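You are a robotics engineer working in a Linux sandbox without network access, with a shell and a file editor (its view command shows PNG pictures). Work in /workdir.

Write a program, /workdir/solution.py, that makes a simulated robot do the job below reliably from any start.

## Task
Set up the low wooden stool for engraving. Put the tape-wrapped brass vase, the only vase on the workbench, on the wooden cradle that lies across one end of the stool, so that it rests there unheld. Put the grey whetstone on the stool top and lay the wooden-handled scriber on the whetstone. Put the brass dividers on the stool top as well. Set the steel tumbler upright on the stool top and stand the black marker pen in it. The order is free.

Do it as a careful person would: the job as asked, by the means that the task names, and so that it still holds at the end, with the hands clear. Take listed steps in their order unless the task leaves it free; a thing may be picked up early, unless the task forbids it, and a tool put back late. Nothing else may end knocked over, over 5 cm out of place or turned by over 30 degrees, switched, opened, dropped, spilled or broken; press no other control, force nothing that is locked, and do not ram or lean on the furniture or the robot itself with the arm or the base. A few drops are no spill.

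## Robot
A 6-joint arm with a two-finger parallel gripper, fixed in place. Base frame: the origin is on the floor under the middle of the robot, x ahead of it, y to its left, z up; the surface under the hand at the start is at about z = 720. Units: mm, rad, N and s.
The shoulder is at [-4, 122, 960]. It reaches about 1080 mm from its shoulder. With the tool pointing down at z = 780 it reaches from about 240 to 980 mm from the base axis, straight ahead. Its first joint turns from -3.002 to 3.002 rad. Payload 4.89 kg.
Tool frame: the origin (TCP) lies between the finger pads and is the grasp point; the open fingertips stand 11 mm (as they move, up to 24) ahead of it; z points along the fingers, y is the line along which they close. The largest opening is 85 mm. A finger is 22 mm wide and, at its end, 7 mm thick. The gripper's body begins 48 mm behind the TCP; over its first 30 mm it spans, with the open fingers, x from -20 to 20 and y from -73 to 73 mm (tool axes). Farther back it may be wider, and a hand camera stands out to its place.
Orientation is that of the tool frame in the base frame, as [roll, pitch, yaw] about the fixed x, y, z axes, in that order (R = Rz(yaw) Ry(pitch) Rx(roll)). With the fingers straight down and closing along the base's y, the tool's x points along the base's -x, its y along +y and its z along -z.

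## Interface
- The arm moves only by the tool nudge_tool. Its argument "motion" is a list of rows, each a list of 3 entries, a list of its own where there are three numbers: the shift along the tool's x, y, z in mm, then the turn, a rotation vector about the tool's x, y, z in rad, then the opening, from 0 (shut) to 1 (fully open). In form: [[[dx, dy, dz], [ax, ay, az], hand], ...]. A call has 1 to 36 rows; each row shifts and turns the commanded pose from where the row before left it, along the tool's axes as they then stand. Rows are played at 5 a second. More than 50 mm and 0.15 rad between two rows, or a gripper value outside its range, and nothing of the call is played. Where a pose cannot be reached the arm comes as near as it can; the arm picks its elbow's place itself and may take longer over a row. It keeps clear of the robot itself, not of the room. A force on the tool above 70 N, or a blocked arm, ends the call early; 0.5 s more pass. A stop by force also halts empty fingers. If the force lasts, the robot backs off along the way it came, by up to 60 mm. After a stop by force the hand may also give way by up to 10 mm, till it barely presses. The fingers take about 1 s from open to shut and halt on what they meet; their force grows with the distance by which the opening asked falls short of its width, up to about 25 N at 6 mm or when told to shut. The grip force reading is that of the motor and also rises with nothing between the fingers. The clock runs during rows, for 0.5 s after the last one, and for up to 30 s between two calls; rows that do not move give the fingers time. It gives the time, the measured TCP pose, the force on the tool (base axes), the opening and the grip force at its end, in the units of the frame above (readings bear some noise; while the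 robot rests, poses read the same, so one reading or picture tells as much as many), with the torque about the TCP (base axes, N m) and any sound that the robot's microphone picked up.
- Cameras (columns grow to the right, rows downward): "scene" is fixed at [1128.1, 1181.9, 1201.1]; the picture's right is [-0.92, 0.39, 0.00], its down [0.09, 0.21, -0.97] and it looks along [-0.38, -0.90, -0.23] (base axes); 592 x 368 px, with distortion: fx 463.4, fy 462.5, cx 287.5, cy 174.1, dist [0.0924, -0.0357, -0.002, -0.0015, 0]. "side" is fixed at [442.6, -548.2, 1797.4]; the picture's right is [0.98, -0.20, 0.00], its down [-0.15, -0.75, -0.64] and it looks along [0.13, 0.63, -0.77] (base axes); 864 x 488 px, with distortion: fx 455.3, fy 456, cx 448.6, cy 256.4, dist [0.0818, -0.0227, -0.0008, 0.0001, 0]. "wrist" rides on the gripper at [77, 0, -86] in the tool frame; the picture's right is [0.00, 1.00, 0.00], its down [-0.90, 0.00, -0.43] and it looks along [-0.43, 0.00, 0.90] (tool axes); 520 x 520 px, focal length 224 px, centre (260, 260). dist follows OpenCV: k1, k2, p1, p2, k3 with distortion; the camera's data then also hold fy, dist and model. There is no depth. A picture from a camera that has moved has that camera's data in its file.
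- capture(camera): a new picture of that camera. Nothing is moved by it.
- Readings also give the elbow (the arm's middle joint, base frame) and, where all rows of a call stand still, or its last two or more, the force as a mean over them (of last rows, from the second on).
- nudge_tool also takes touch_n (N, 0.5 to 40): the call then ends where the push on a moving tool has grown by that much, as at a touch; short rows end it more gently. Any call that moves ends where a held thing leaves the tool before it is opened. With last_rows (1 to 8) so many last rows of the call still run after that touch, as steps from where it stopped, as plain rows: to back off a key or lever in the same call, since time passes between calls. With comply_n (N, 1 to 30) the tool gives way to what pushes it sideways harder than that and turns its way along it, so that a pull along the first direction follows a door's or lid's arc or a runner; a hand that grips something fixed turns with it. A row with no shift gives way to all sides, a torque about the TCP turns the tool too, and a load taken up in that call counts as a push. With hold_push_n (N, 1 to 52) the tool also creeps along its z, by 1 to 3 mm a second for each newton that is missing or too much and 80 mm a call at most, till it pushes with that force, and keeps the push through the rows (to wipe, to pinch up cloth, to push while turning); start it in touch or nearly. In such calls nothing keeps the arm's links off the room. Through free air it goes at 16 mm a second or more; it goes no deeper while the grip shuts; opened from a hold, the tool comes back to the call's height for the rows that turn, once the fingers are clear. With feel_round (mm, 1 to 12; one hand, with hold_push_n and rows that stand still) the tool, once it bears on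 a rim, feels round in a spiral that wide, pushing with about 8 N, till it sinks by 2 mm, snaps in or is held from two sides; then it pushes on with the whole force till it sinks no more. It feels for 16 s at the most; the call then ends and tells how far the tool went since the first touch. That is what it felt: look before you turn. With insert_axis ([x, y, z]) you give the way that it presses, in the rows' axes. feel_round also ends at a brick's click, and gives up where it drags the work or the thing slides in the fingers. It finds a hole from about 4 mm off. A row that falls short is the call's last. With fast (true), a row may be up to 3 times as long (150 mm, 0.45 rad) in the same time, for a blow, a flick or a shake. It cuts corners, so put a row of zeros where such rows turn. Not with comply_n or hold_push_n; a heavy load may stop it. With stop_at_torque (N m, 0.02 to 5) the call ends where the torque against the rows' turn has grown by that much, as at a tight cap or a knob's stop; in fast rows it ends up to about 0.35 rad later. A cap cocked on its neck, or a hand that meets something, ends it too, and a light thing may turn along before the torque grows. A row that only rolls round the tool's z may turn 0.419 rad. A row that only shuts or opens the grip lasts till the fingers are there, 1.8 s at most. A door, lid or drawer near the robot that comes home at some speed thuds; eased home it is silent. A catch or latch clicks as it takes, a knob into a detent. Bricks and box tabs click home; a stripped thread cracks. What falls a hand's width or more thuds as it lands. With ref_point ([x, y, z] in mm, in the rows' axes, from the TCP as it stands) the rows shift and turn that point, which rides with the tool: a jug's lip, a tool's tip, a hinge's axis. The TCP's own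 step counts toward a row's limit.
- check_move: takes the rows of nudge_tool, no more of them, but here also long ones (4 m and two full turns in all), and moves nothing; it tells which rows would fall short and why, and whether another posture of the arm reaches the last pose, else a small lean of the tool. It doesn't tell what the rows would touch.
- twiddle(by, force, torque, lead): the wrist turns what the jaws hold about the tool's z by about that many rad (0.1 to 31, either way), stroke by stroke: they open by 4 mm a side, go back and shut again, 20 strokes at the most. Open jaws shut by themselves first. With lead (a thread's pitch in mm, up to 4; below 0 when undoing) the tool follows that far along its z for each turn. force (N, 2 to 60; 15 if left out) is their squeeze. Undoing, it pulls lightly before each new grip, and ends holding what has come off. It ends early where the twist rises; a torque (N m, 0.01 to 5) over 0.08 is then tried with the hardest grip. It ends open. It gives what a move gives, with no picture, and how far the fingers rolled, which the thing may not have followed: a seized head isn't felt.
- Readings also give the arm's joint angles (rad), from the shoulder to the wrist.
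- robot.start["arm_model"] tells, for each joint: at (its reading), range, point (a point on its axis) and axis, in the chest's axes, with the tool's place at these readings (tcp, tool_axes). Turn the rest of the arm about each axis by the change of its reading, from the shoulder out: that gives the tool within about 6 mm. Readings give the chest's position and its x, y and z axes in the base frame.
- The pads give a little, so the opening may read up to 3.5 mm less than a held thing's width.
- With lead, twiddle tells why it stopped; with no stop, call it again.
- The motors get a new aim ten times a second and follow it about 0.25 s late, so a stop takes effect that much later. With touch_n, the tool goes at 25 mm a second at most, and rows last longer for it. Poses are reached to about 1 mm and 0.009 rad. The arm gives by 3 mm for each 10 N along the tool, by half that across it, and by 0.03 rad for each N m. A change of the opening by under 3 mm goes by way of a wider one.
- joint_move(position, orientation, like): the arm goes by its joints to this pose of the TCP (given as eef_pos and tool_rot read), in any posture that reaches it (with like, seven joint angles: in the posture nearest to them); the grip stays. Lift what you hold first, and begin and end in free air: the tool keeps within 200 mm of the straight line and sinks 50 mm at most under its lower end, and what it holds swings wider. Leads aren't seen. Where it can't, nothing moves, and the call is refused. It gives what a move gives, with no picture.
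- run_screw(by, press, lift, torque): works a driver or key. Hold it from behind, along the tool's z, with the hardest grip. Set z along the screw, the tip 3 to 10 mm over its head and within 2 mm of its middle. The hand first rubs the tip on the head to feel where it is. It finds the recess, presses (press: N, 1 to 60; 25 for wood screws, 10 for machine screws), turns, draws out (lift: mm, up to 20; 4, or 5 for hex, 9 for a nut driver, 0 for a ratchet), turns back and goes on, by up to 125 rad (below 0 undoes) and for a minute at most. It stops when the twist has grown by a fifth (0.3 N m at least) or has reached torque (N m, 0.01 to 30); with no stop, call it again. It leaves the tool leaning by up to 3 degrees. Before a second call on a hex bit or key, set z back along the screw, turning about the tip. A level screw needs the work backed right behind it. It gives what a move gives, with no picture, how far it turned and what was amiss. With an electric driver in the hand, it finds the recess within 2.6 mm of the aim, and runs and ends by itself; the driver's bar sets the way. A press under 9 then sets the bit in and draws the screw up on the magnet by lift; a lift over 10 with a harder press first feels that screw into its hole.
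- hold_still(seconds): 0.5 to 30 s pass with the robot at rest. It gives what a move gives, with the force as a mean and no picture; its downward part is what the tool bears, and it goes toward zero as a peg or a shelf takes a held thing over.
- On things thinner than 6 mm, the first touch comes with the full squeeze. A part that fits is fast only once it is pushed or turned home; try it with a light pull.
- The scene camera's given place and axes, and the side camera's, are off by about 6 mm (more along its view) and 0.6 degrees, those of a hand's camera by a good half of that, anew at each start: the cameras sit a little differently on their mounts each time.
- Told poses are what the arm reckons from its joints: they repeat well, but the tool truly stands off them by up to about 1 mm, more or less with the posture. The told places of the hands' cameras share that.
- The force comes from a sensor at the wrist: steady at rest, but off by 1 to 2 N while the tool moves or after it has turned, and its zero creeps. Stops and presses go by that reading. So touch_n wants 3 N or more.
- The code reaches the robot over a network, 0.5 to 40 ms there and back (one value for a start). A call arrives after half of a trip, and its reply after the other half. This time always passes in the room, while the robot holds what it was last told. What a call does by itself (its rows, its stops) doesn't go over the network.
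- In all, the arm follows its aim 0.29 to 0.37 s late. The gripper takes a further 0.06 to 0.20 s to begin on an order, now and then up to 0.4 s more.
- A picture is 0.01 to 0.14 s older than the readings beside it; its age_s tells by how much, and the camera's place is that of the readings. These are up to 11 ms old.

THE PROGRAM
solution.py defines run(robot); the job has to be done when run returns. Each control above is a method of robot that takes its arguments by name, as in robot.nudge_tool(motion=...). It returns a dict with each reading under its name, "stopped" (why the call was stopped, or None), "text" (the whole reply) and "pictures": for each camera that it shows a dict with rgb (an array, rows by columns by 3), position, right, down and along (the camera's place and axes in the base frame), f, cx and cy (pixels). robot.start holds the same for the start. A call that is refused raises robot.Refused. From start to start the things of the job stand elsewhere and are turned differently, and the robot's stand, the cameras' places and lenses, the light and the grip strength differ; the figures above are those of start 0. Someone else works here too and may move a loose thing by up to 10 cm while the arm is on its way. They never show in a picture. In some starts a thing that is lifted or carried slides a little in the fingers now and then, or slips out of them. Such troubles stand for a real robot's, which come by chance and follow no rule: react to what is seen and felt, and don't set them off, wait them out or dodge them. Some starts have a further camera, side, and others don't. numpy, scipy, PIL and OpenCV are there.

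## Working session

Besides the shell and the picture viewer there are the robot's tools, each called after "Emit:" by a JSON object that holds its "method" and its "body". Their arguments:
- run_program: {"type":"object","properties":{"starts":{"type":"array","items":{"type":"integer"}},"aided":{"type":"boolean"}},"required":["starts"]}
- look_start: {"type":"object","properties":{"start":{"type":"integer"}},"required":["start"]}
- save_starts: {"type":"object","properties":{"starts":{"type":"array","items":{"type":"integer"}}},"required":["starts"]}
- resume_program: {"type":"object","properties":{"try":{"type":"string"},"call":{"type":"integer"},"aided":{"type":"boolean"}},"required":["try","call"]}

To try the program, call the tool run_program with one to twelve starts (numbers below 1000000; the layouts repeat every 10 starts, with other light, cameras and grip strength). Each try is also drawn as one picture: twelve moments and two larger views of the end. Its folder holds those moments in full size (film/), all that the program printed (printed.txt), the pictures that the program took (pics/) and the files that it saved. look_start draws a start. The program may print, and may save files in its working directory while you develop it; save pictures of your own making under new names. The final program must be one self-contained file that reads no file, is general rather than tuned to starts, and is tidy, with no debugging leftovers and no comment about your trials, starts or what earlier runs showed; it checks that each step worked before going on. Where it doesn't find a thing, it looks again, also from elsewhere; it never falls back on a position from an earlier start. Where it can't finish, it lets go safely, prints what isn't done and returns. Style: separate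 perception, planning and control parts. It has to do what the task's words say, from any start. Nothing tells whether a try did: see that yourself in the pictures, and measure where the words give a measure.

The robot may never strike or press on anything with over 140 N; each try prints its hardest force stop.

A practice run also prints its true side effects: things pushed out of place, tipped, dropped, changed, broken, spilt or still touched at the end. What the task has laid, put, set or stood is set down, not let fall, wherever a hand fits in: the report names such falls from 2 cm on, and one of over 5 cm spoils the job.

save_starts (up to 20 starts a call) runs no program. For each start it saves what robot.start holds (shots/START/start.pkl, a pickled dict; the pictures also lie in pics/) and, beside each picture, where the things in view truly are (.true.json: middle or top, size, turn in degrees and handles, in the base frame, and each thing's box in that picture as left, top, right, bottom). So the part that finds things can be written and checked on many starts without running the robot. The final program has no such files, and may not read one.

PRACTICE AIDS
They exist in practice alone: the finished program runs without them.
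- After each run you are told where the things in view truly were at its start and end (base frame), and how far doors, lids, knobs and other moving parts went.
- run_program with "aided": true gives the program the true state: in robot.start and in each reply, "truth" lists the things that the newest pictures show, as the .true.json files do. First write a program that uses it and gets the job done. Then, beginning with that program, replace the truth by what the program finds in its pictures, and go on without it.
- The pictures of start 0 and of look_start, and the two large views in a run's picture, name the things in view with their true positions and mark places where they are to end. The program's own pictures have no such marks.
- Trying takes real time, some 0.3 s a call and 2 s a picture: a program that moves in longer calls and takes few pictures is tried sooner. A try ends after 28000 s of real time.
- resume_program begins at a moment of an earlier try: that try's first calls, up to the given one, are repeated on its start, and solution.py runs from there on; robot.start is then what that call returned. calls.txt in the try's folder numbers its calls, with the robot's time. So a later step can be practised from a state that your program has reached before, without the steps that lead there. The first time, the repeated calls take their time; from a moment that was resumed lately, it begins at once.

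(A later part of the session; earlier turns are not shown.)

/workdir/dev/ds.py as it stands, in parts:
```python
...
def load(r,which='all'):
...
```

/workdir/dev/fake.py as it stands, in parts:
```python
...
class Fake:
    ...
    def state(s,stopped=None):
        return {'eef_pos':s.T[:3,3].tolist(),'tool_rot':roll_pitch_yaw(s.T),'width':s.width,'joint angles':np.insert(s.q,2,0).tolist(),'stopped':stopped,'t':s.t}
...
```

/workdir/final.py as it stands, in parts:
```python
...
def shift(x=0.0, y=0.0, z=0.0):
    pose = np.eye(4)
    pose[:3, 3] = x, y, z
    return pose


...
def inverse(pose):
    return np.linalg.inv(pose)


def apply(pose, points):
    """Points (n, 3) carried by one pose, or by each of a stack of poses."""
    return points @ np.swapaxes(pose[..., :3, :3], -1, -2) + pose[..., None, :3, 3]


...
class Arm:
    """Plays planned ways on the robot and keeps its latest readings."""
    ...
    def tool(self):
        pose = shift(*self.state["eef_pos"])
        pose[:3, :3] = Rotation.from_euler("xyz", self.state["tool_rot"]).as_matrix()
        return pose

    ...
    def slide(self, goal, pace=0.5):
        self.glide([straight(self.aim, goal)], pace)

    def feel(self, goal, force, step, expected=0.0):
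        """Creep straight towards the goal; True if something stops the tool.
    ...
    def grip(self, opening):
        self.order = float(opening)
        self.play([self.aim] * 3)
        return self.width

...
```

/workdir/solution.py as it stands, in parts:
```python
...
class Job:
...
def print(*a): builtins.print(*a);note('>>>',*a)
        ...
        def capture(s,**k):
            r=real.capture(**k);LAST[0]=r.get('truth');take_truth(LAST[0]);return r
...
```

```bash
cd /workdir && sed -n '/== vase try 1/,/== vase try 2/p' runs/021_start32/out.txt | cut -c1-140; grep -n "" runs/021_start32/calls.txt | sed -n '28,52p' | cut -c1-200; echo; sed -n '/== tumbler try 1/,/== tumbler try 2/p' runs/021_start32/out.txt | cut -c1-140
```

```text
== vase try 1 t27 real 320
    go 0 [ 718.8  524.4 1197.9] z [ 0.4  0.4 -0.8]  t60 40s
    find cradle pic12 n2 r210 score 0.59 [ 791.6  590.1 1013. ] up 1.0 err [-1.9  0.4  0. ] tilt 0 4s
    go 0 [ 429.6   -7.2 1087.1] z [-0.2  0.1 -1. ]  t71 10s
    find vase pic14 n2 r231 score 0.39 [375.1  12.6 856. ] up 1.0 err [-1.9 -0.4  0. ] tilt 0 6s
    go 0 [447.5  13.3 813.3] z [-1. -0.  0.]  t84 14s
    track vase pic15 n1 near 0.43 far 0.43 [368.7  12.  856. ] up 1.0 err [-8.3 -1.   0. ] tilt 0
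    grasp cost 0 open 66 z [-1. -0.  0.] q [-0.2  1.   1.4  0.8  1.8 -0. ] 18s
    feel False off [-0.6  0.8 -1.4] F [-0.1, 0.0, -0.4] w 66.2
    grip 0 -> 35.6 at [351.6  13.5 790.8]
    go 0 [ 808.9  604.7 1141.3] z [ 0.7  0.7 -0. ] flip t108 35s
    feel False off [0.8 0.2 0.1] F [-0.2, -0.3, -4.7] w 40.0
    feel True off [ 0.5  0.8 32.1] F [0.0, 0.2, -5.1] w 38.2
    grip 66 -> 65.9 at [ 809.6  606.9 1105.9]
    go 0 [ 661.9  483.9 1314.4] z [ 0.6  0.5 -0.7]  t126 20s
    find vase pic17 n2 r231 score 0.12 [ 670.1  425.6 1033.3] up 0.0 err [-308.9 -328.4  207.3] tilt 89 BAD 4s
    find vase pic17 n1 r231 score 0.17 [ 794.1  595.7 1071.3] up 0.0 err [-184.9 -158.3  245.3] tilt 89 BAD 3s
    go 0 [ -33.7  533.3 1148.7] z [ 0.1 -0.1 -1. ]  t140 12s
    find vase pic28 n11 r1050 score 0.15 [ 738.3  639.  1071.3] up 0.0 err [-240.7 -115.   245.3] tilt 89 BAD 28s
>>> vase: the vase was not found
    feel False off [ 0.4  0.1 -0.2] F [0.1, 0.1, -0.2] w 85.3
== vase try 2 t188 real 643
28:28 70.8 s capture
29:29 72.9 s nudge_tool
30:30 72.9 s capture
31:31 84.2 s nudge_tool
32:32 84.2 s capture
33:33 89.4 s nudge_tool
34:34 91.4 s nudge_tool
35:35 93.3 s nudge_tool
36:36 101.0 s nudge_tool
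37:37 102.7 s joint_move
38:38 108.0 s nudge_tool
39:39 110.0 s nudge_tool
40:40 111.5 s nudge_tool
41:41 112.7 s nudge_tool
42:42 114.3 s nudge_tool
43:43 116.3 s nudge_tool
44:44 118.7 s nudge_tool
45:45 120.4 s joint_move
46:46 125.6 s nudge_tool
47:47 125.7 s capture
48:48 128.0 s nudge_tool
49:49 128.1 s capture
50:50 139.5 s nudge_tool
51:51 139.5 s capture
52:52 141.8 s nudge_tool

== tumbler try 1 t824 real 1718
    find tumbler pic147 n2 r168 score 0.62 [ 78.7 708.2 781. ] up 1.0 err [-1.3 -0.8  0. ] tilt 0 3s
    go 0 [106.9 629.2 786.8] z [-0.3  0.9 -0.3] flip t846 17s
    track tumbler pic148 n1 near 0.49 far 0.49 [ 78.7 710.3 781. ] up 1.0 err [-1.3  1.3  0. ] tilt 0
    grasp cost 0 open 85.0 z [-0.3  0.9 -0.3] q [ 1.   0.7  2.   0.7 -0.7 -0.4] 22s
    feel False off [-0.6  0.3 -0.2] F [-0.5, -0.1, 0.3] w 85.0
    grip 0 -> 68.4 at [ 77.6 710.2 761.6]
    HOOK drop [672.4, 479.1, 1107.3]
    go raised a move fell short [ 672.4  479.  1107.7] w 4.3
    STOP stopped in row 12: the force on the tool passed its limit at 104 N (the readings are from after the stop); the commanded pose is no
    go raised a move was stopped: stopped in row 12: the force on the tool passed its limit at 104 N (the readings are from after the stop);
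>>> tumbler, on its way back: a move was stopped: stopped in row 12: the force on the tool passed its limit at 104 N (the readings are from 
    grip 85.0 -> 85.3 at [ 82.3 713.3 853.3]
>>> tumbler: a move fell short
    feel False off [ 0.  -0.1  1.8] F [0.2, 0.2, -0.5] w 85.3
== tumbler try 2 t884 real 1836
```

```bash
cd /workdir && sed -n '/== tumbler try 1/,/== tumbler try 3/p' runs/021_start30/out.txt | cut -c1-140;  echo; sed -n '/== tumbler try 2/,/== pen/p' runs/021_start36/out.txt | cut -c1-140 | grep -v "track [wsd]"
```

```text
== tumbler try 1 t391 real 962
    find tumbler pic54 n2 r168 score 0.65 [771.1 631.  781. ] up 1.0 err [-0.9  1.   0. ] tilt 0 1s
    go 0 [699.8 588.8 787.3] z [ 0.8  0.5 -0.3] flip t414 18s
    track tumbler pic55 n1 near 0.56 far 0.56 [771.5 630.4 781. ] up 1.0 err [-0.5  0.4  0. ] tilt 0
    grasp cost 0 open 85.0 z [ 0.8  0.5 -0.3] q [ 0.6  1.   1.3  0.4 -1.7  0. ] 22s
    feel False off [-0.3 -1.3 -1. ] F [-0.6, -0.3, -0.3] w 84.8
    grip 0 -> 68.1 at [772.3 630.6 760.5]
    HOOK drop [830.4, 209.9, 1090.0]
    go raised a move fell short [ 830.3  210.1 1090.2] w 81.6
    play raised it slipped out of the fingers [771.8 630.7 844.3] w 0.0
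    go raised it slipped out of the fingers [771.8 630.7 844.3] w 0.0
>>> tumbler, on its way back: it slipped out of the fingers
    grip 85.0 -> 84.8 at [771.9 630.4 842.1]
>>> tumbler: a move fell short
    feel False off [ 0.1 -0.3 -2.3] F [-0.2, 0.0, -0.4] w 84.8
== tumbler try 2 t446 real 1065
    go 0 [ 715.1  582.9 1028.3] z [ 0.2  0.2 -0.9]  t456 14s
      !! truth moved tumbler [772. 630. 781.] [839. 732. 757.] tilt 86
    find tumbler pic57 n2 r325 score 0.40 [840.3 734.5 756.2] up 0.1 err [ 1.3  2.5 -0.8] tilt 86 4s
    find tumbler pic59 n2 r168 score 0.36 [839.5 733.1 756.2] up 0.1 err [ 0.5  1.1 -0.8] tilt 86 4s
>>> tumbler: no way to take the tumbler
    feel False off [0.2 0.  0. ] F [-0.1, -0.3, -0.1] w 84.8
== tumbler try 3 t470 real 1111

== tumbler try 2 t520 real 1190
    go 0 [ 777.8  257.2 1038.2] z [ 0.1  0.  -1. ]  t528 10s
      !! truth moved tumbler [674. 450. 781.] [863. 368. 757.] tilt 86
    find tumbler pic71 n2 r325 score 0.39 [864.  367.4 756.2] up 0.1 err [ 1.  -0.6 -0.8] tilt 86 5s
    go 0 [845.3 375.  907.5] z [ 0.3 -0.1 -0.9]  t540 9s
    find tumbler pic73 n2 r168 score 0.39 [863.4 369.1 758.7] up 0.1 err [0.4 1.1 1.7] tilt 86 3s
    track tumbler pic74 n1 near 0.41 far 0.41 [861.9 370.6 758.7] up 0.1 err [-1.1  2.6  1.7] tilt 86
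    grasp cost 0 open 85.0 z [ 0.1  0.  -1. ] q [ 0.3  1.   0.8  1.9  1.6 -0.1] 16s
    feel False off [-0.3  0.2 -0.2] F [-0.3, 0.3, 0.0] w 84.8
    grip 0 -> 69.1 at [853.  365.1 758.1]
    play raised it slipped out of the fingers [853.6 367.7 813.7] w 0.0
    go raised it slipped out of the fingers [853.6 367.7 813.7] w 0.0
>>> tumbler, on its way back: it slipped out of the fingers
    grip 85.0 -> 84.8 at [854.6 368.  814.1]
>>> tumbler: a move fell short
    feel False off [  0.7  -0.1 -20.8] F [0.2, 0.2, -0.2] w 84.8
== tumbler try 3 t568 real 1262
      !! truth moved tumbler [863. 368. 757.] [865. 378. 757.] tilt 86
    find tumbler pic76 n2 r325 score 0.40 [866.  378.7 756.2] up 0.1 err [ 1.   0.7 -0.8] tilt 86 4s
    find tumbler pic78 n2 r168 score 0.45 [865.8 379.4 756.2] up 0.1 err [ 0.8  1.4 -0.8] tilt 86 1s
    go 0 [850.8 372.7 839.8] z [ 0.1  0.  -1. ]  t590 8s
    track tumbler pic79 n1 near 0.38 far 0.40 [858.4 378.2 761.2] up 0.1 err [-6.6  0.2  4.2] tilt 86
    track tumbler pic80 n1 near 0.40 far 0.40 [858.7 380.4 761.2] up 0.1 err [-6.3  2.4  4.2] tilt 86
    grasp cost 0 open 85.0 z [ 0.1  0.  -1. ] q [0.3 1.  0.8 1.9 1.6 0. ] 29s
    feel False off [-0.7 -0.5 -0.1] F [-0.4, 0.5, 0.0] w 84.8
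    grip 0 -> 68.4 at [847.1 375.1 761.2]
    go 0 [673.  438.6 802. ] z [ 0.   0.1 -1. ]  t608 7s
    feel False off [ 0.   0.1 -0. ] F [-0.1, 0.2, 0.0] w 68.4
    feel True off [ 0.3 -0.3 16.9] F [0.0, -0.7, -0.2] w 68.4
    grip 85.0 -> 85.2 at [673.6 439.  761.2]
>>> tumbler: put down elsewhere, to be taken anew
== tumbler try 4 t616 real 1342
      !! truth moved tumbler [865. 378. 757.] [683. 458. 757.] tilt 86
    find tumbler pic82 n2 r168 score 0.45 [683.  458.6 756.2] up 0.1 err [ 0.   0.6 -0.8] tilt 86 1s
    track tumbler pic83 n1 near 0.41 far 0.41 [682.6 457.9 756.2] up 0.1 err [-0.4 -0.1 -0.8] tilt 86
    grasp cost 0 open 85.0 z [-0.  -0.2 -1. ] q [0.5 0.9 1.  1.8 1.7 2.3] 7s
    feel False off [0.5 0.5 0.4] F [-0.8, 0.6, 0.0] w 85.2
    grip 0 -> 67.6 at [678.9 440.3 753.3]
    go 0 [ 833.1 -141.5 1090.9] z [ 0.9  0.3 -0.3] flip t647 20s
    in hand off [0.5 0.4 0.8] tilt 0 w 67.2
    feel False off [-0.4  0.5 -0.4] F [-0.1, -0.6, -0.8] w 66.8
    feel True off [ 0.   0.5 10.7] F [0.0, 0.2, 1.3] w 66.8
    grip 85.0 -> 84.8 at [ 832.5 -139.9 1018.3]
    go 0 [ 811.5 -139.9 1189.7] z [ 0.3  0.  -0.9]  t666 10s
    find tumbler pic86 n2 r168 score 0.39 [ 829.  -140.5 1038.5] up 1.0 err [-1.  -0.5  2.5] tilt 0 3s
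== pen try 1 t671 real 1422
```

```bash
cd /workdir && cp final.py solution.py && cat >> solution.py <<'EOF'

def run(robot):
    arm=Arm(robot);arm.order=0;n=[0]
    def show(tag):
        r=robot.capture(camera='scene');t=[x for x in r.get('truth',[]) if 'brass vase' in x['name']]
        print(tag,np.round(arm.tool[:3,3]),'w',arm.width,'F',arm.state['wrist_force'],'M',arm.state['moment'],[(x['centre'],x.get('tilt')) for x in t])
    show('hover');robot.capture(camera='wrist')
    T=arm.tool
    arm.feel(shift(z=-35)@T,4,5);show('25 above')
    arm.feel(shift(z=-72)@T,3,2,expected=17);show('touch')
    arm.grip(66);show('open');robot.capture(camera='wrist')
    T=arm.aim
    for k in (1,2,3):
        arm.slide(shift(z=20*k/3)@T@shift(z=-95*k/3));show(f'away{k}')
EOF
cat /tmp/fa.txt /tmp/fb.txt | sed 's/[a-z]*: it slipped out of the fingers//' | grep "FAIL" | cut -c1-230; cat /tmp/fa.txt /tmp/fb.txt | wc -l
```

```text
40 FAIL 56s t253 slip whetstone k1 at [359. -28. 746.] h-93 |  | whetstone: no way to take the whetstone | moved pen [457.  92. 728.] | pen: put down elsewhere, to be taken anew | Not done: the whetstone is not on the stool; the s
46 FAIL 324s t229 moved tumbler [571. 335. 781.] | slip tumbler k1 at [774. 134. 756.] h124 |  | tumbler: no way to take the tumbler | Not done: the tumbler is not on the stool; the pen is not in the tumbler
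47 FAIL 37s t229 slip whetstone k1 at [ 714.  213. 1001.] h-75 |  | whetstone: no way to take the whetstone | Not done: the whetstone is not on the stool; the scriber is not on the whetstone
59 FAIL 19s t285 slip vase k1 at [ 884.  465. 1071.] h-145 |  | vase: no way to take the vase | moved pen [197. 300. 728.] | pen: put down elsewhere, to be taken anew | Not done: the vase is not on the cradle
70 FAIL 34s t252 slip whetstone k1 at [ 643.    2. 1001.] h-132 |  | whetstone: no way to take the whetstone | pen: put down elsewhere, to be taken anew | Not done: the whetstone is not on the stool; the scriber is not on the whet
72 FAIL 27s t235 moved scriber [ 589. -501.  981.] | slip tumbler k1 at [ 720. -410.  756.] h17 |  | tumbler: no way to take the tumbler | Not done: the tumbler is not on the stool; the pen is not in the tumbler
79 FAIL 36s t225 slip tumbler k2 at [ 862.  275. 1036.] h160 |  | tumbler: no place to park the tumbler | Not done: the tumbler is not on the stool; the pen is not in the tumbler
83 FAIL 55s t210 slip tumbler k2 at [684. 591. 781.] h81 |  | tumbler: no place to park the tumbler | Not done: the tumbler is not on the stool; the pen is not in the tumbler
86 FAIL 116s t249 moved vase [ 163. -316.  856.] | slip tumbler k0 at [ 770. -363.  781.] h-119 |  | tumbler: no way to take the tumbler | Not done: the tumbler is not on the stool; the pen is not in the tumbler
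90 FAIL 45s t279 moved whetstone [ 266. -169.  732.] | slip whetstone k1 at [ 285. -143.  746.] h136 |  | whetstone: no way to take the whetstone | pen: put down elsewhere, to be taken anew | Not done: the whetstone is not on the 
96 FAIL 24s t246 slip whetstone k1 at [ 598.  345. 1001.] h78 |  | whetstone: no way to take the whetstone | pen: put down elsewhere, to be taken anew | Not done: the whetstone is not on the stool; the scriber is not on the whetst
100 FAIL 65s t294 slip scriber k0 at [551. 467. 726.] h-47 |  | scriber: no way to take the scriber | moved dividers [546.  -5. 724.] | pen: put down elsewhere, to be taken anew | Not done: the scriber is not on the whetstone
108 FAIL 46s t299 slip scriber k0 at [659. 391. 726.] h39 |  | scriber: no way to take the scriber | Not done: the scriber is not on the whetstone
70
```

Emit:
{"method": "resume_program", "body": {"try": "021_start32", "call": 38, "aided": true}}

```text
start 32: the program ran to its end; ended at 117 s after 15 calls; force stops 0; side effects: vase was dropped, not set down; tape-wrapped brass vase was let fall 15 cm into its place; picture: runs/022_start32/film.png
truly, at the start (base frame, mm): tape-wrapped brass vase middle [377.0, 13.0, 856.0], turned 61.0 degrees; wooden vase cradle middle [807.0, 606.0, 994.0], turned 135.0 degrees; whetstone middle [110.0, 445.0, 732.0], turned 95.0 degrees; stool top top [646.0, 428.0, 975.0], turned 135.0 degrees; engraving scriber middle [666.0, 541.0, 980.0], turned -125.0 degrees; brass dividers middle [413.0, 232.0, 726.0], turned 100.0 degrees; steel tumbler middle [80.0, 709.0, 781.0], turned 118.0 degrees; marker pen middle [209.0, 383.0, 728.0], turned -135.0 degrees
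truly, at the end (base frame, mm): tape-wrapped brass vase middle [1002.0, 732.0, 826.0], turned 162.0 degrees; wooden vase cradle middle [807.0, 606.0, 994.0], turned 135.0 degrees; whetstone middle [110.0, 445.0, 732.0], turned 95.0 degrees; stool top top [646.0, 428.0, 975.0], turned 135.0 degrees; engraving scriber middle [666.0, 541.0, 980.0], turned -125.0 degrees; brass dividers middle [413.0, 232.0, 726.0], turned 100.0 degrees; steel tumbler middle [80.0, 709.0, 781.0], turned 118.0 degrees; marker pen middle [209.0, 383.0, 728.0], turned -135.0 degrees; grey cord middle [836.0, 494.0, 993.0]; sliding cradle bar middle [827.0, 622.0, 994.0], slid to 3.2 (shut 0.0, open 35.0); low work stool middle [696.0, 478.0, 853.0], turned 135.0 degrees
truly, parts that move: dividers leg turns from 0 (shut) to 70 (open) degrees: 0 at the start, 0 to 0 on the way, 0 at the end; sliding cradle bar slides from 0 (shut) to 35 (open) mm: -0 at the start, -0 to 3.2 on the way, 3.2 at the end
hover [ 809.  605. 1141.] w 40.0 F [4.9, 0.8, -1.6] M [-0.24, 0.21, 0.26] [([793.0, 589.0, 1183.0], 10)]
25 above [ 810.  606. 1106.] w 40.0 F [-0.2, -0.1, -4.7] M [0.06, -0.05, 0.01] [([793.0, 590.0, 1148.0], 10)]
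touch [ 809.  606. 1105.] w 40.0 F [0.0, 0.1, -4.5] M [0.05, -0.06, -0.01] [([793.0, 590.0, 1147.0], 10)]
open [ 809.  606. 1107.] w 65.9 F [1.1, 0.8, 2.7] M [0.05, -0.03, 0.01] [([880.0, 684.0, 995.0], 117)]
away1 [ 786.  583. 1112.] w 65.5 F [1.0, -0.3, -0.3] M [0.03, -0.03, 0.11] [([991.0, 739.0, 826.0], 89)]
away2 [ 763.  561. 1120.] w 65.5 F [0.1, 0.3, -0.4] M [0.06, -0.04, -0.04] [([1002.0, 732.0, 826.0], 89)]
away3 [ 742.  539. 1126.] w 65.5 F [0.0, -0.1, -0.5] M [0.06, -0.04, -0.01] [([1002.0, 732.0, 826.0], 89)]
```

```bash
cd /workdir && ls runs/022_start32/pics | head -30; python - <<'EOF'
import cv2,glob,numpy as np
w=sorted(glob.glob('runs/022_start32/pics/*wrist.png'));s=sorted(glob.glob('runs/022_start32/pics/*scene.png'))
a=cv2.imread(w[-2]);b=cv2.imread(s[-7]);c=cv2.imread(s[-5])
cv2.imwrite('/tmp/m.png',np.hstack([a,cv2.resize(b[20:228,120:380],(650,520),interpolation=cv2.INTER_CUBIC),cv2.resize(c[20:228,120:380],(650,520),interpolation=cv2.INTER_CUBIC)]))
EOF
```

```text
050_scene.json
050_scene.png
051_wrist.json
051_wrist.png
053_scene.json
053_scene.png
055_scene.json
055_scene.png
057_scene.json
057_scene.png
058_wrist.json
058_wrist.png
060_scene.json
060_scene.png
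062_scene.json
062_scene.png
064_scene.json
064_scene.png
```

View /tmp/m.png

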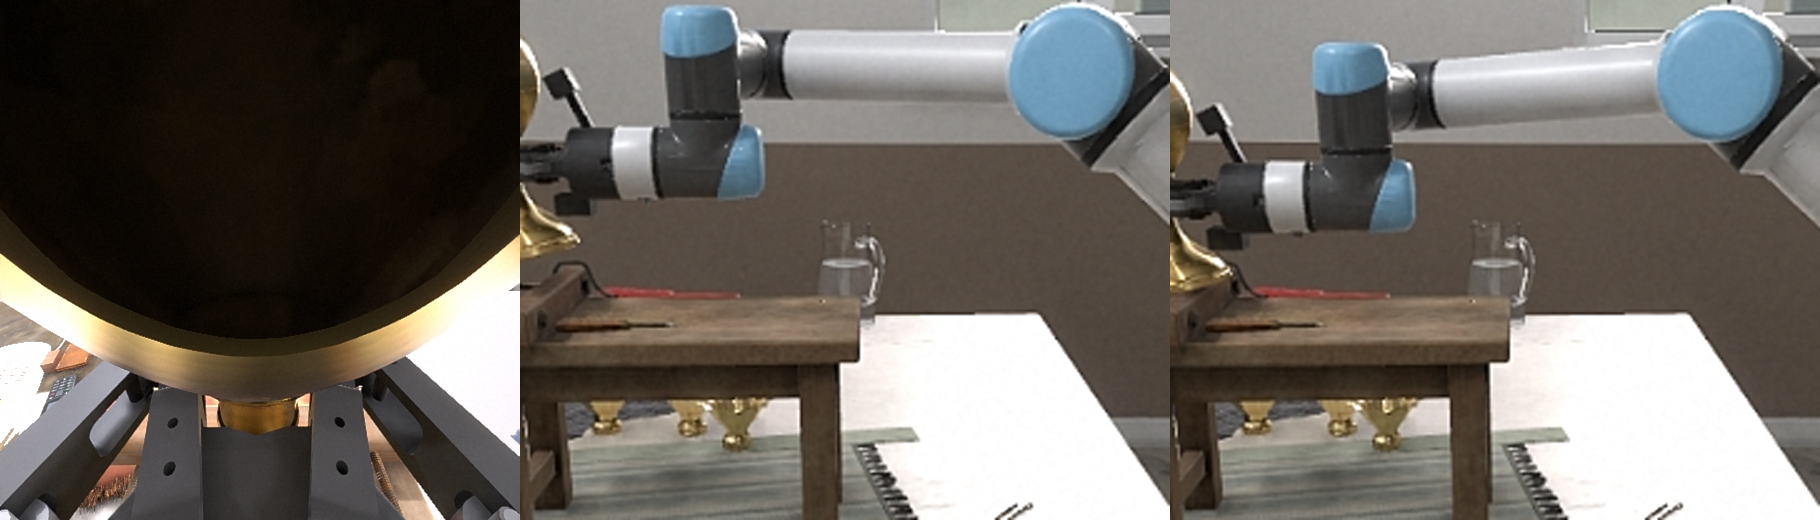

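```bash
cd /workdir && cp final.py solution.py && cat >> solution.py <<'EOF'

def run(robot):
    arm=Arm(robot);arm.order=0
    def show(tag):
        r=robot.capture(camera='scene');t=[x for x in r.get('truth',[]) if 'brass vase' in x['name']]
        if not t: t=[x for x in robot.capture(camera='wrist').get('truth',[]) if 'brass vase' in x['name']]
        print(tag,'w',arm.width,[(np.round(apply(inverse(arm.tool),np.array([x['centre']]))[0]).tolist(),x.get('tilt')) for x in t])
    show('lifted');T=arm.aim
    for steps in ((29,32,35,38,41,45),(36,),(42,),(48,)):
        for w in steps:
            arm.grip(w);arm.grip(0);show(f'eased to {w}')
        arm.feel(shift(z=-60)@T,3,3);arm.grip(66);arm.slide(shift(z=-45)@T);show('down')
        t=[x for x in robot.capture(camera='wrist').get('truth',[]) if 'brass vase' in x['name']]
        if t:
            G=shift(z=-45)@T;G[:2,3]=np.array(t[0]['centre'][:2])+23*G[:2,2];arm.slide(G);T=shift(z=45)@G
        arm.grip(0);show('gripped');arm.slide(T,.3);show('lifted')
    arm.feel(shift(z=-60)@T,3,3);arm.grip(66);arm.slide(arm.aim@shift(z=-90))
EOF
sed -n '30,37p' runs/021_start34/calls.txt; sed -n '/== vase try 1/,/== whet/p' runs/021_start34/out.txt | grep "grip\|feel"
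```

```text
30 71.8 s capture
31 84.1 s nudge_tool
32 84.1 s capture
33 89.3 s nudge_tool
34 91.3 s nudge_tool
35 93.1 s nudge_tool
36 99.5 s nudge_tool
37 101.2 s joint_move
    feel False off [0.6 0.  0.2] F [-0.1, -0.1, -0.2] w 66.4
    grip 0 -> 31.6 at [ 439.  -143.8  793. ]
    feel False off [-0.4 -0.4  0.9] F [-0.3, -0.7, -4.1] w 26.4
    feel True off [ 0.6  0.2 16.8] F [0.1, 1.2, -4.0] w 26.4
    grip 66 -> 66.4 at [ 999.7  215.7 1090.9]
```

Emit:
{"method": "resume_program", "body": {"try": "021_start32", "call": 35, "aided": true}}

```text
start 32: the program ran to its end; ended at 203 s after 80 calls; force stops 0; side effects: none; picture: runs/023_start32/film.png
truly, at the start (base frame, mm): tape-wrapped brass vase middle [377.0, 13.0, 856.0], turned 61.0 degrees; wooden vase cradle middle [807.0, 606.0, 994.0], turned 135.0 degrees; whetstone middle [110.0, 445.0, 732.0], turned 95.0 degrees; stool top top [646.0, 428.0, 975.0], turned 135.0 degrees; engraving scriber middle [666.0, 541.0, 980.0], turned -125.0 degrees; brass dividers middle [413.0, 232.0, 726.0], turned 100.0 degrees; steel tumbler middle [80.0, 709.0, 781.0], turned 118.0 degrees; marker pen middle [209.0, 383.0, 728.0], turned -135.0 degrees
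truly, at the end (base frame, mm): tape-wrapped brass vase middle [380.0, 12.0, 856.0], turned 52.0 degrees; wooden vase cradle middle [807.0, 606.0, 994.0], turned 135.0 degrees; whetstone middle [110.0, 445.0, 732.0], turned 95.0 degrees; stool top top [646.0, 428.0, 975.0], turned 135.0 degrees; engraving scriber middle [666.0, 541.0, 980.0], turned -125.0 degrees; brass dividers middle [413.0, 232.0, 726.0], turned 100.0 degrees; steel tumbler middle [80.0, 709.0, 781.0], turned 118.0 degrees; marker pen middle [209.0, 383.0, 728.0], turned -135.0 degrees; dividers leg middle [423.0, 199.0, 725.0], turned to 0.0 degrees (shut 0.0, open 70.0); marker cap middle [237.0, 355.0, 728.0], turned -135.0 degrees
truly, parts that move: dividers leg turns from 0 (shut) to 70 (open) degrees: 0 at the start, 0 to 0 on the way, 0 at the end; sliding cradle bar slides from 0 (shut) to 35 (open) mm: -0 at the start, -0 to -0 on the way, -0 at the end
lifted w 28.1 [([60.0, 1.0, -27.0], 3)]
eased to 29 w 39.6 [([42.0, -0.0, -25.0], 5)]
eased to 32 w 39.6 [([42.0, -0.0, -25.0], 5)]
eased to 35 w 39.6 [([42.0, -0.0, -24.0], 5)]
eased to 38 w 40.3 [([41.0, -0.0, -23.0], 10)]
eased to 41 w 42.1 [([40.0, -0.0, -25.0], 1)]
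eased to 45 w 40.3 [([42.0, -0.0, -26.0], 1)]
down w 65.5 [([64.0, -1.0, -24.0], 0)]
gripped w 35.3 [([65.0, -1.0, -24.0], 0)]
lifted w 28.4 [([60.0, -0.0, -24.0], 1)]
eased to 36 w 42.8 [([38.0, -1.0, -24.0], 2)]
down w 66.2 [([65.0, -2.0, -25.0], 0)]
gripped w 34.6 [([65.0, -1.0, -23.0], 0)]
lifted w 42.1 [([39.0, -0.0, -23.0], 1)]
eased to 42 w 41.0 [([40.0, -0.0, -25.0], 1)]
down w 65.9 [([65.0, 1.0, -25.0], 0)]
gripped w 34.9 [([65.0, -1.0, -24.0], 0)]
lifted w 28.4 [([60.0, -0.0, -25.0], 1)]
eased to 48 w 41.8 [([40.0, -0.0, -23.0], 3)]
down w 66.2 [([65.0, -1.0, -24.0], 0)]
gripped w 35.3 [([65.0, -0.0, -24.0], 0)]
lifted w 26.6 [([57.0, 0.0, -26.0], 1)]
```

```bash
cd /workdir && sed -n '/== tumbler try 1/,$p' runs/021_start33/out.txt | cut -c1-135 | grep -v "feel False\|go raised" | head -48; echo; for d in runs/018_* runs/019_* runs/020_* runs/021_*; do awk -v d=$d '/grip 0 ->/{g=$0} /HOOK/{h=1} /^==/{n=$2;h=0} /play raised it slipped/{if(!h){sub(/.*at /,"",g);sub(/.*fingers /,"");print d,n,"from",g,"slip at",$0}}' $d/out.txt; done
```

```text
== tumbler try 1 t382 real 982
    find tumbler pic51 n2 r168 score 0.56 [663.9 624.8 781. ] up 1.0 err [-0.1  0.8  0. ] tilt 0 2s
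    go 0 [589.9 580.2 791.3] z [ 0.8  0.5 -0.4] flip t409 24s
    track tumbler pic52 n1 near 0.62 far 0.62 [666.2 625.6 781. ] up 1.0 err [2.2 1.6 0. ] tilt 0
    grasp cost 7 open 85.0 z [ 0.8  0.5 -0.4] q [ 0.7  0.8  1.5  0.4 -1.7  0.1] 31s
    grip 0 -> 68.5 at [662.1 623.6 765.3]
    HOOK drop [772.7, 335.6, 1099.9]
    play raised it slipped out of the fingers [ 772.8  335.8 1099.7] w 0.0
>>> tumbler: it slipped out of the fingers
== tumbler try 2 t430 real 1066
    go 0 [ 764.5  335.5 1038.8] z [ 0.1 -0.  -1. ]  t438 12s
      !! truth moved tumbler [664. 624. 781.] [693. 274. 760.] tilt 86
    find tumbler pic54 n2 r325 score 0.27 [1044.8  385.8  756.2] up 0.1 err [351.8 111.8  -3.8] tilt 86 BAD 8s
    find tumbler pic54 n1 r245 score 0.28 [592.4 338.8 783.5] up -1.0 err [-100.6   64.8   23.5] tilt 86 BAD 3s
    go 0 [ -35.   528.3 1149.9] z [ 0.1 -0.1 -1. ]  t456 15s
    find tumbler pic65 n11 r1050 score 0.33 [ 142.4 -668.4  758.7] up 0.1 err [-550.6 -942.4   -1.3] tilt 86 BAD 20s
    go 0 [ 168.1 -715.5  900.5] z [-0.1  0.2 -1. ]  t508 24s
    find tumbler pic67 n2 r168 score 0.36 [ 127.7 -854.6  756.2] up 0.1 err [ -565.3 -1128.6    -3.8] tilt 86 BAD 3s
    find tumbler pic69 n2 r168 score 0.21 [  244.6 -1004.3   761.2] up 0.1 err [ -448.4 -1278.3     1.2] tilt 86 BAD 2s
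    find tumbler pic69 n1 r168 score 0.26 [ 135.9 -788.2  756.2] up 0.1 err [ -557.1 -1062.2    -3.8] tilt 86 BAD 2s
    find tumbler pic69 n11 r1050 score 0.31 [ 143.3 -540.4  761.2] up 0.1 err [-549.7 -814.4    1.2] tilt 86 BAD 19s
    go 0 [ 133.4 -598.6  902.4] z [ 0.   0.2 -1. ]  t536 11s
    find tumbler pic71 n2 r168 score 0.29 [ 132.1 -598.5  756.2] up 0.1 err [-560.9 -872.5   -3.8] tilt 86 BAD 1s
    find tumbler pic71 n1 r168 score 0.38 [ 133.1 -570.   758.7] up 0.1 err [-559.9 -844.    -1.3] tilt 86 BAD 1s
    find tumbler pic73 n2 r168 score 0.19 [ 144.3 -521.1  756.2] up 0.1 err [-548.7 -795.1   -3.8] tilt 86 BAD 1s
    find tumbler pic73 n1 r168 score 0.28 [ 144.3 -731.9  756.2] up 0.1 err [ -548.7 -1005.9    -3.8] tilt 86 BAD 1s
    find tumbler pic73 n11 r1050 score 0.27 [ 169.3 -127.2  756.2] up 0.1 err [-523.7 -401.2   -3.8] tilt 86 BAD 15s
    go 0 [ 197.6 -177.9  896.6] z [-0.1  0.2 -1. ]  t563 15s
    go 0 [ 184.7 -140.   907.7] z [-0.2  0.2 -0.9]  t569 8s
    find tumbler pic75 n2 r168 score 0.22 [134.7  42.7 761.2] up 0.1 err [-558.3 -231.3    1.2] tilt 86 BAD 2s
    find tumbler pic75 n1 r168 score 0.28 [169.3   8.  756.2] up 0.1 err [-523.7 -266.    -3.8] tilt 86 BAD 1s
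>>> tumbler: the tumbler was not found
== tumbler try 3 t571 real 1319
    find tumbler pic77 n2 r325 score 0.26 [ 143.  -872.4  756.2] up 0.1 err [ -550.  -1146.4    -3.8] tilt 86 BAD 2s
    find tumbler pic77 n1 r245 score 0.35 [ 144.8 -754.4  761.2] up 0.1 err [ -548.2 -1028.4     1.2] tilt 86 BAD 2s
    find tumbler pic79 n2 r168 score 0.20 [ 128.9 -609.1  783.5] up -1.0 err [-564.1 -883.1   23.5] tilt 86 BAD 1s
    find tumbler pic79 n1 r168 score 0.27 [ 144.8 -600.2  756.2] up 0.1 err [-548.2 -874.2   -3.8] tilt 86 BAD 1s
    go 0 [ 190.9  523.7 1147.9] z [-0.1 -0.1 -1. ]  t599 14s
    find tumbler pic90 n11 r1050 score 0.27 [  376.8 -1002.    758.7] up 0.1 err [ -316.2 -1276.     -1.3] tilt 86 BAD 17s
    go 0 [ 366.3 -944.   898.1] z [ 0.1 -0.5 -0.8]  t651 21s
    find tumbler pic92 n2 r168 score 0.37 [  429.5 -1002.6   761.2] up 0.1 err [ -263.5 -1276.6     1.2] tilt 86 BAD 2s
>>> tumbler: no way to take the tumbler
== tumbler try 4 t656 real 1445
    find tumbler pic94 n2 r168 score 0.36 [  539.7 -1004.6   758.7] up 0.1 err [ -153.3 -1278.6    -1.3] tilt 86 BAD 3s
    find tumbler pic96 n2 r168 score 0.23 [  680.1 -1036.6   758.7] up 0.1 err [  -12.9 -1310.6    -1.3] tilt 86 BAD 3s
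    find tumbler pic96 n1 r168 score 0.33 [  611.7 -1073.6   756.2] up 0.1 err [  -81.3 -1347.6    -3.8] tilt 86 BAD 1s
    STOP stopped in row 7: the force on the tool passed its limit at 80 N (the readings are from after the stop); the commanded pose is
>>> tumbler: a move was stopped: stopped in row 7: the force on the tool passed its limit at 80 N (the readings are from after the stop

runs/018_start25 dividers from [392.7 260.9 745.3] slip at [ 441.   251.1 1070.3] w 0.0
runs/019_start23 pen from [368.7 418.8 747.3] slip at [368.5 418.8 914.7] w 0.0
runs/019_start26 scriber from [ 862.   -87.6 1002.4] slip at [ 861.7  -86.8 1047.3] w 0.0
runs/019_start29 dividers from [221.8 408.7 745.2] slip at [ 715.5  121.4 1044.3] w 0.0
runs/020_start1 dividers from [267.6 237.3 747.1] slip at [267.8 237.  791.9] w 0.0
runs/020_start1 tumbler from [579.1 803.9 761.9] slip at [690.5 674.3 896.5] w 0.0
runs/020_start1 pen from [365.  416.9 746.6] slip at [365.  416.6 791.3] w 0.0
runs/020_start15 dividers from [393.1 260.6 745.2] slip at [ 675.1  124.3 1043. ] w 0.0
runs/020_start15 tumbler from [559.2 727.3 761. ] slip at [663.  611.7 920.8] w 0.0
runs/020_start38 whetstone from [379.1 260.1 744.6] slip at [378.2 259.8 942.9] w 0.0
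runs/021_start30 whetstone from [ 625.4  227.9 1000.1] slip at [ 689.8  195.6 1025.3] w 0.0
runs/021_start32 whetstone from [428.9 459.8 749. ] slip at [397.5 628.4 975.6] w 0.0
runs/021_start34 whetstone from [497.8 409.2 748.2] slip at [ 633.5  308.4 1054.1] w 0.0
runs/021_start34 pen from [415.2 413.7 745.7] slip at [414.8 413.8 791.2] w 0.0
runs/021_start36 tumbler from [853.  365.1 758.1] slip at [853.6 367.7 813.7] w 0.0
```

```bash
cd /workdir && cat > dev/show.py <<'EOF'
import pickle,cv2,numpy as np,sys
out=[];cache={}
for a in sys.argv[2:]:
    r,k=a.split(':')
    if r not in cache: cache[r]=pickle.load(open(f'/workdir/runs/{r}/log2.pkl','rb'))[0]
    im=cv2.imdecode(cache[r][int(k)]['rgb'],1)[...,::-1].copy()[:420];cv2.putText(im,a,(5,20),0,.6,(0,0,255),2);out.append(cv2.resize(im,None,fx=.8,fy=.8,interpolation=cv2.INTER_AREA))
n=int(sys.argv[1]);out+=[out[0]*0]*(-len(out)%n)
cv2.imwrite('/tmp/m.png',np.vstack([np.hstack(out[i:i+n]) for i in range(0,len(out),n)]))
EOF
python dev/show.py 4 021_start30:58 021_start30:59 021_start36:72 021_start36:82 021_start33:53 021_start33:54 021_start33:67 021_start33:92
```

```text
(no output)
```

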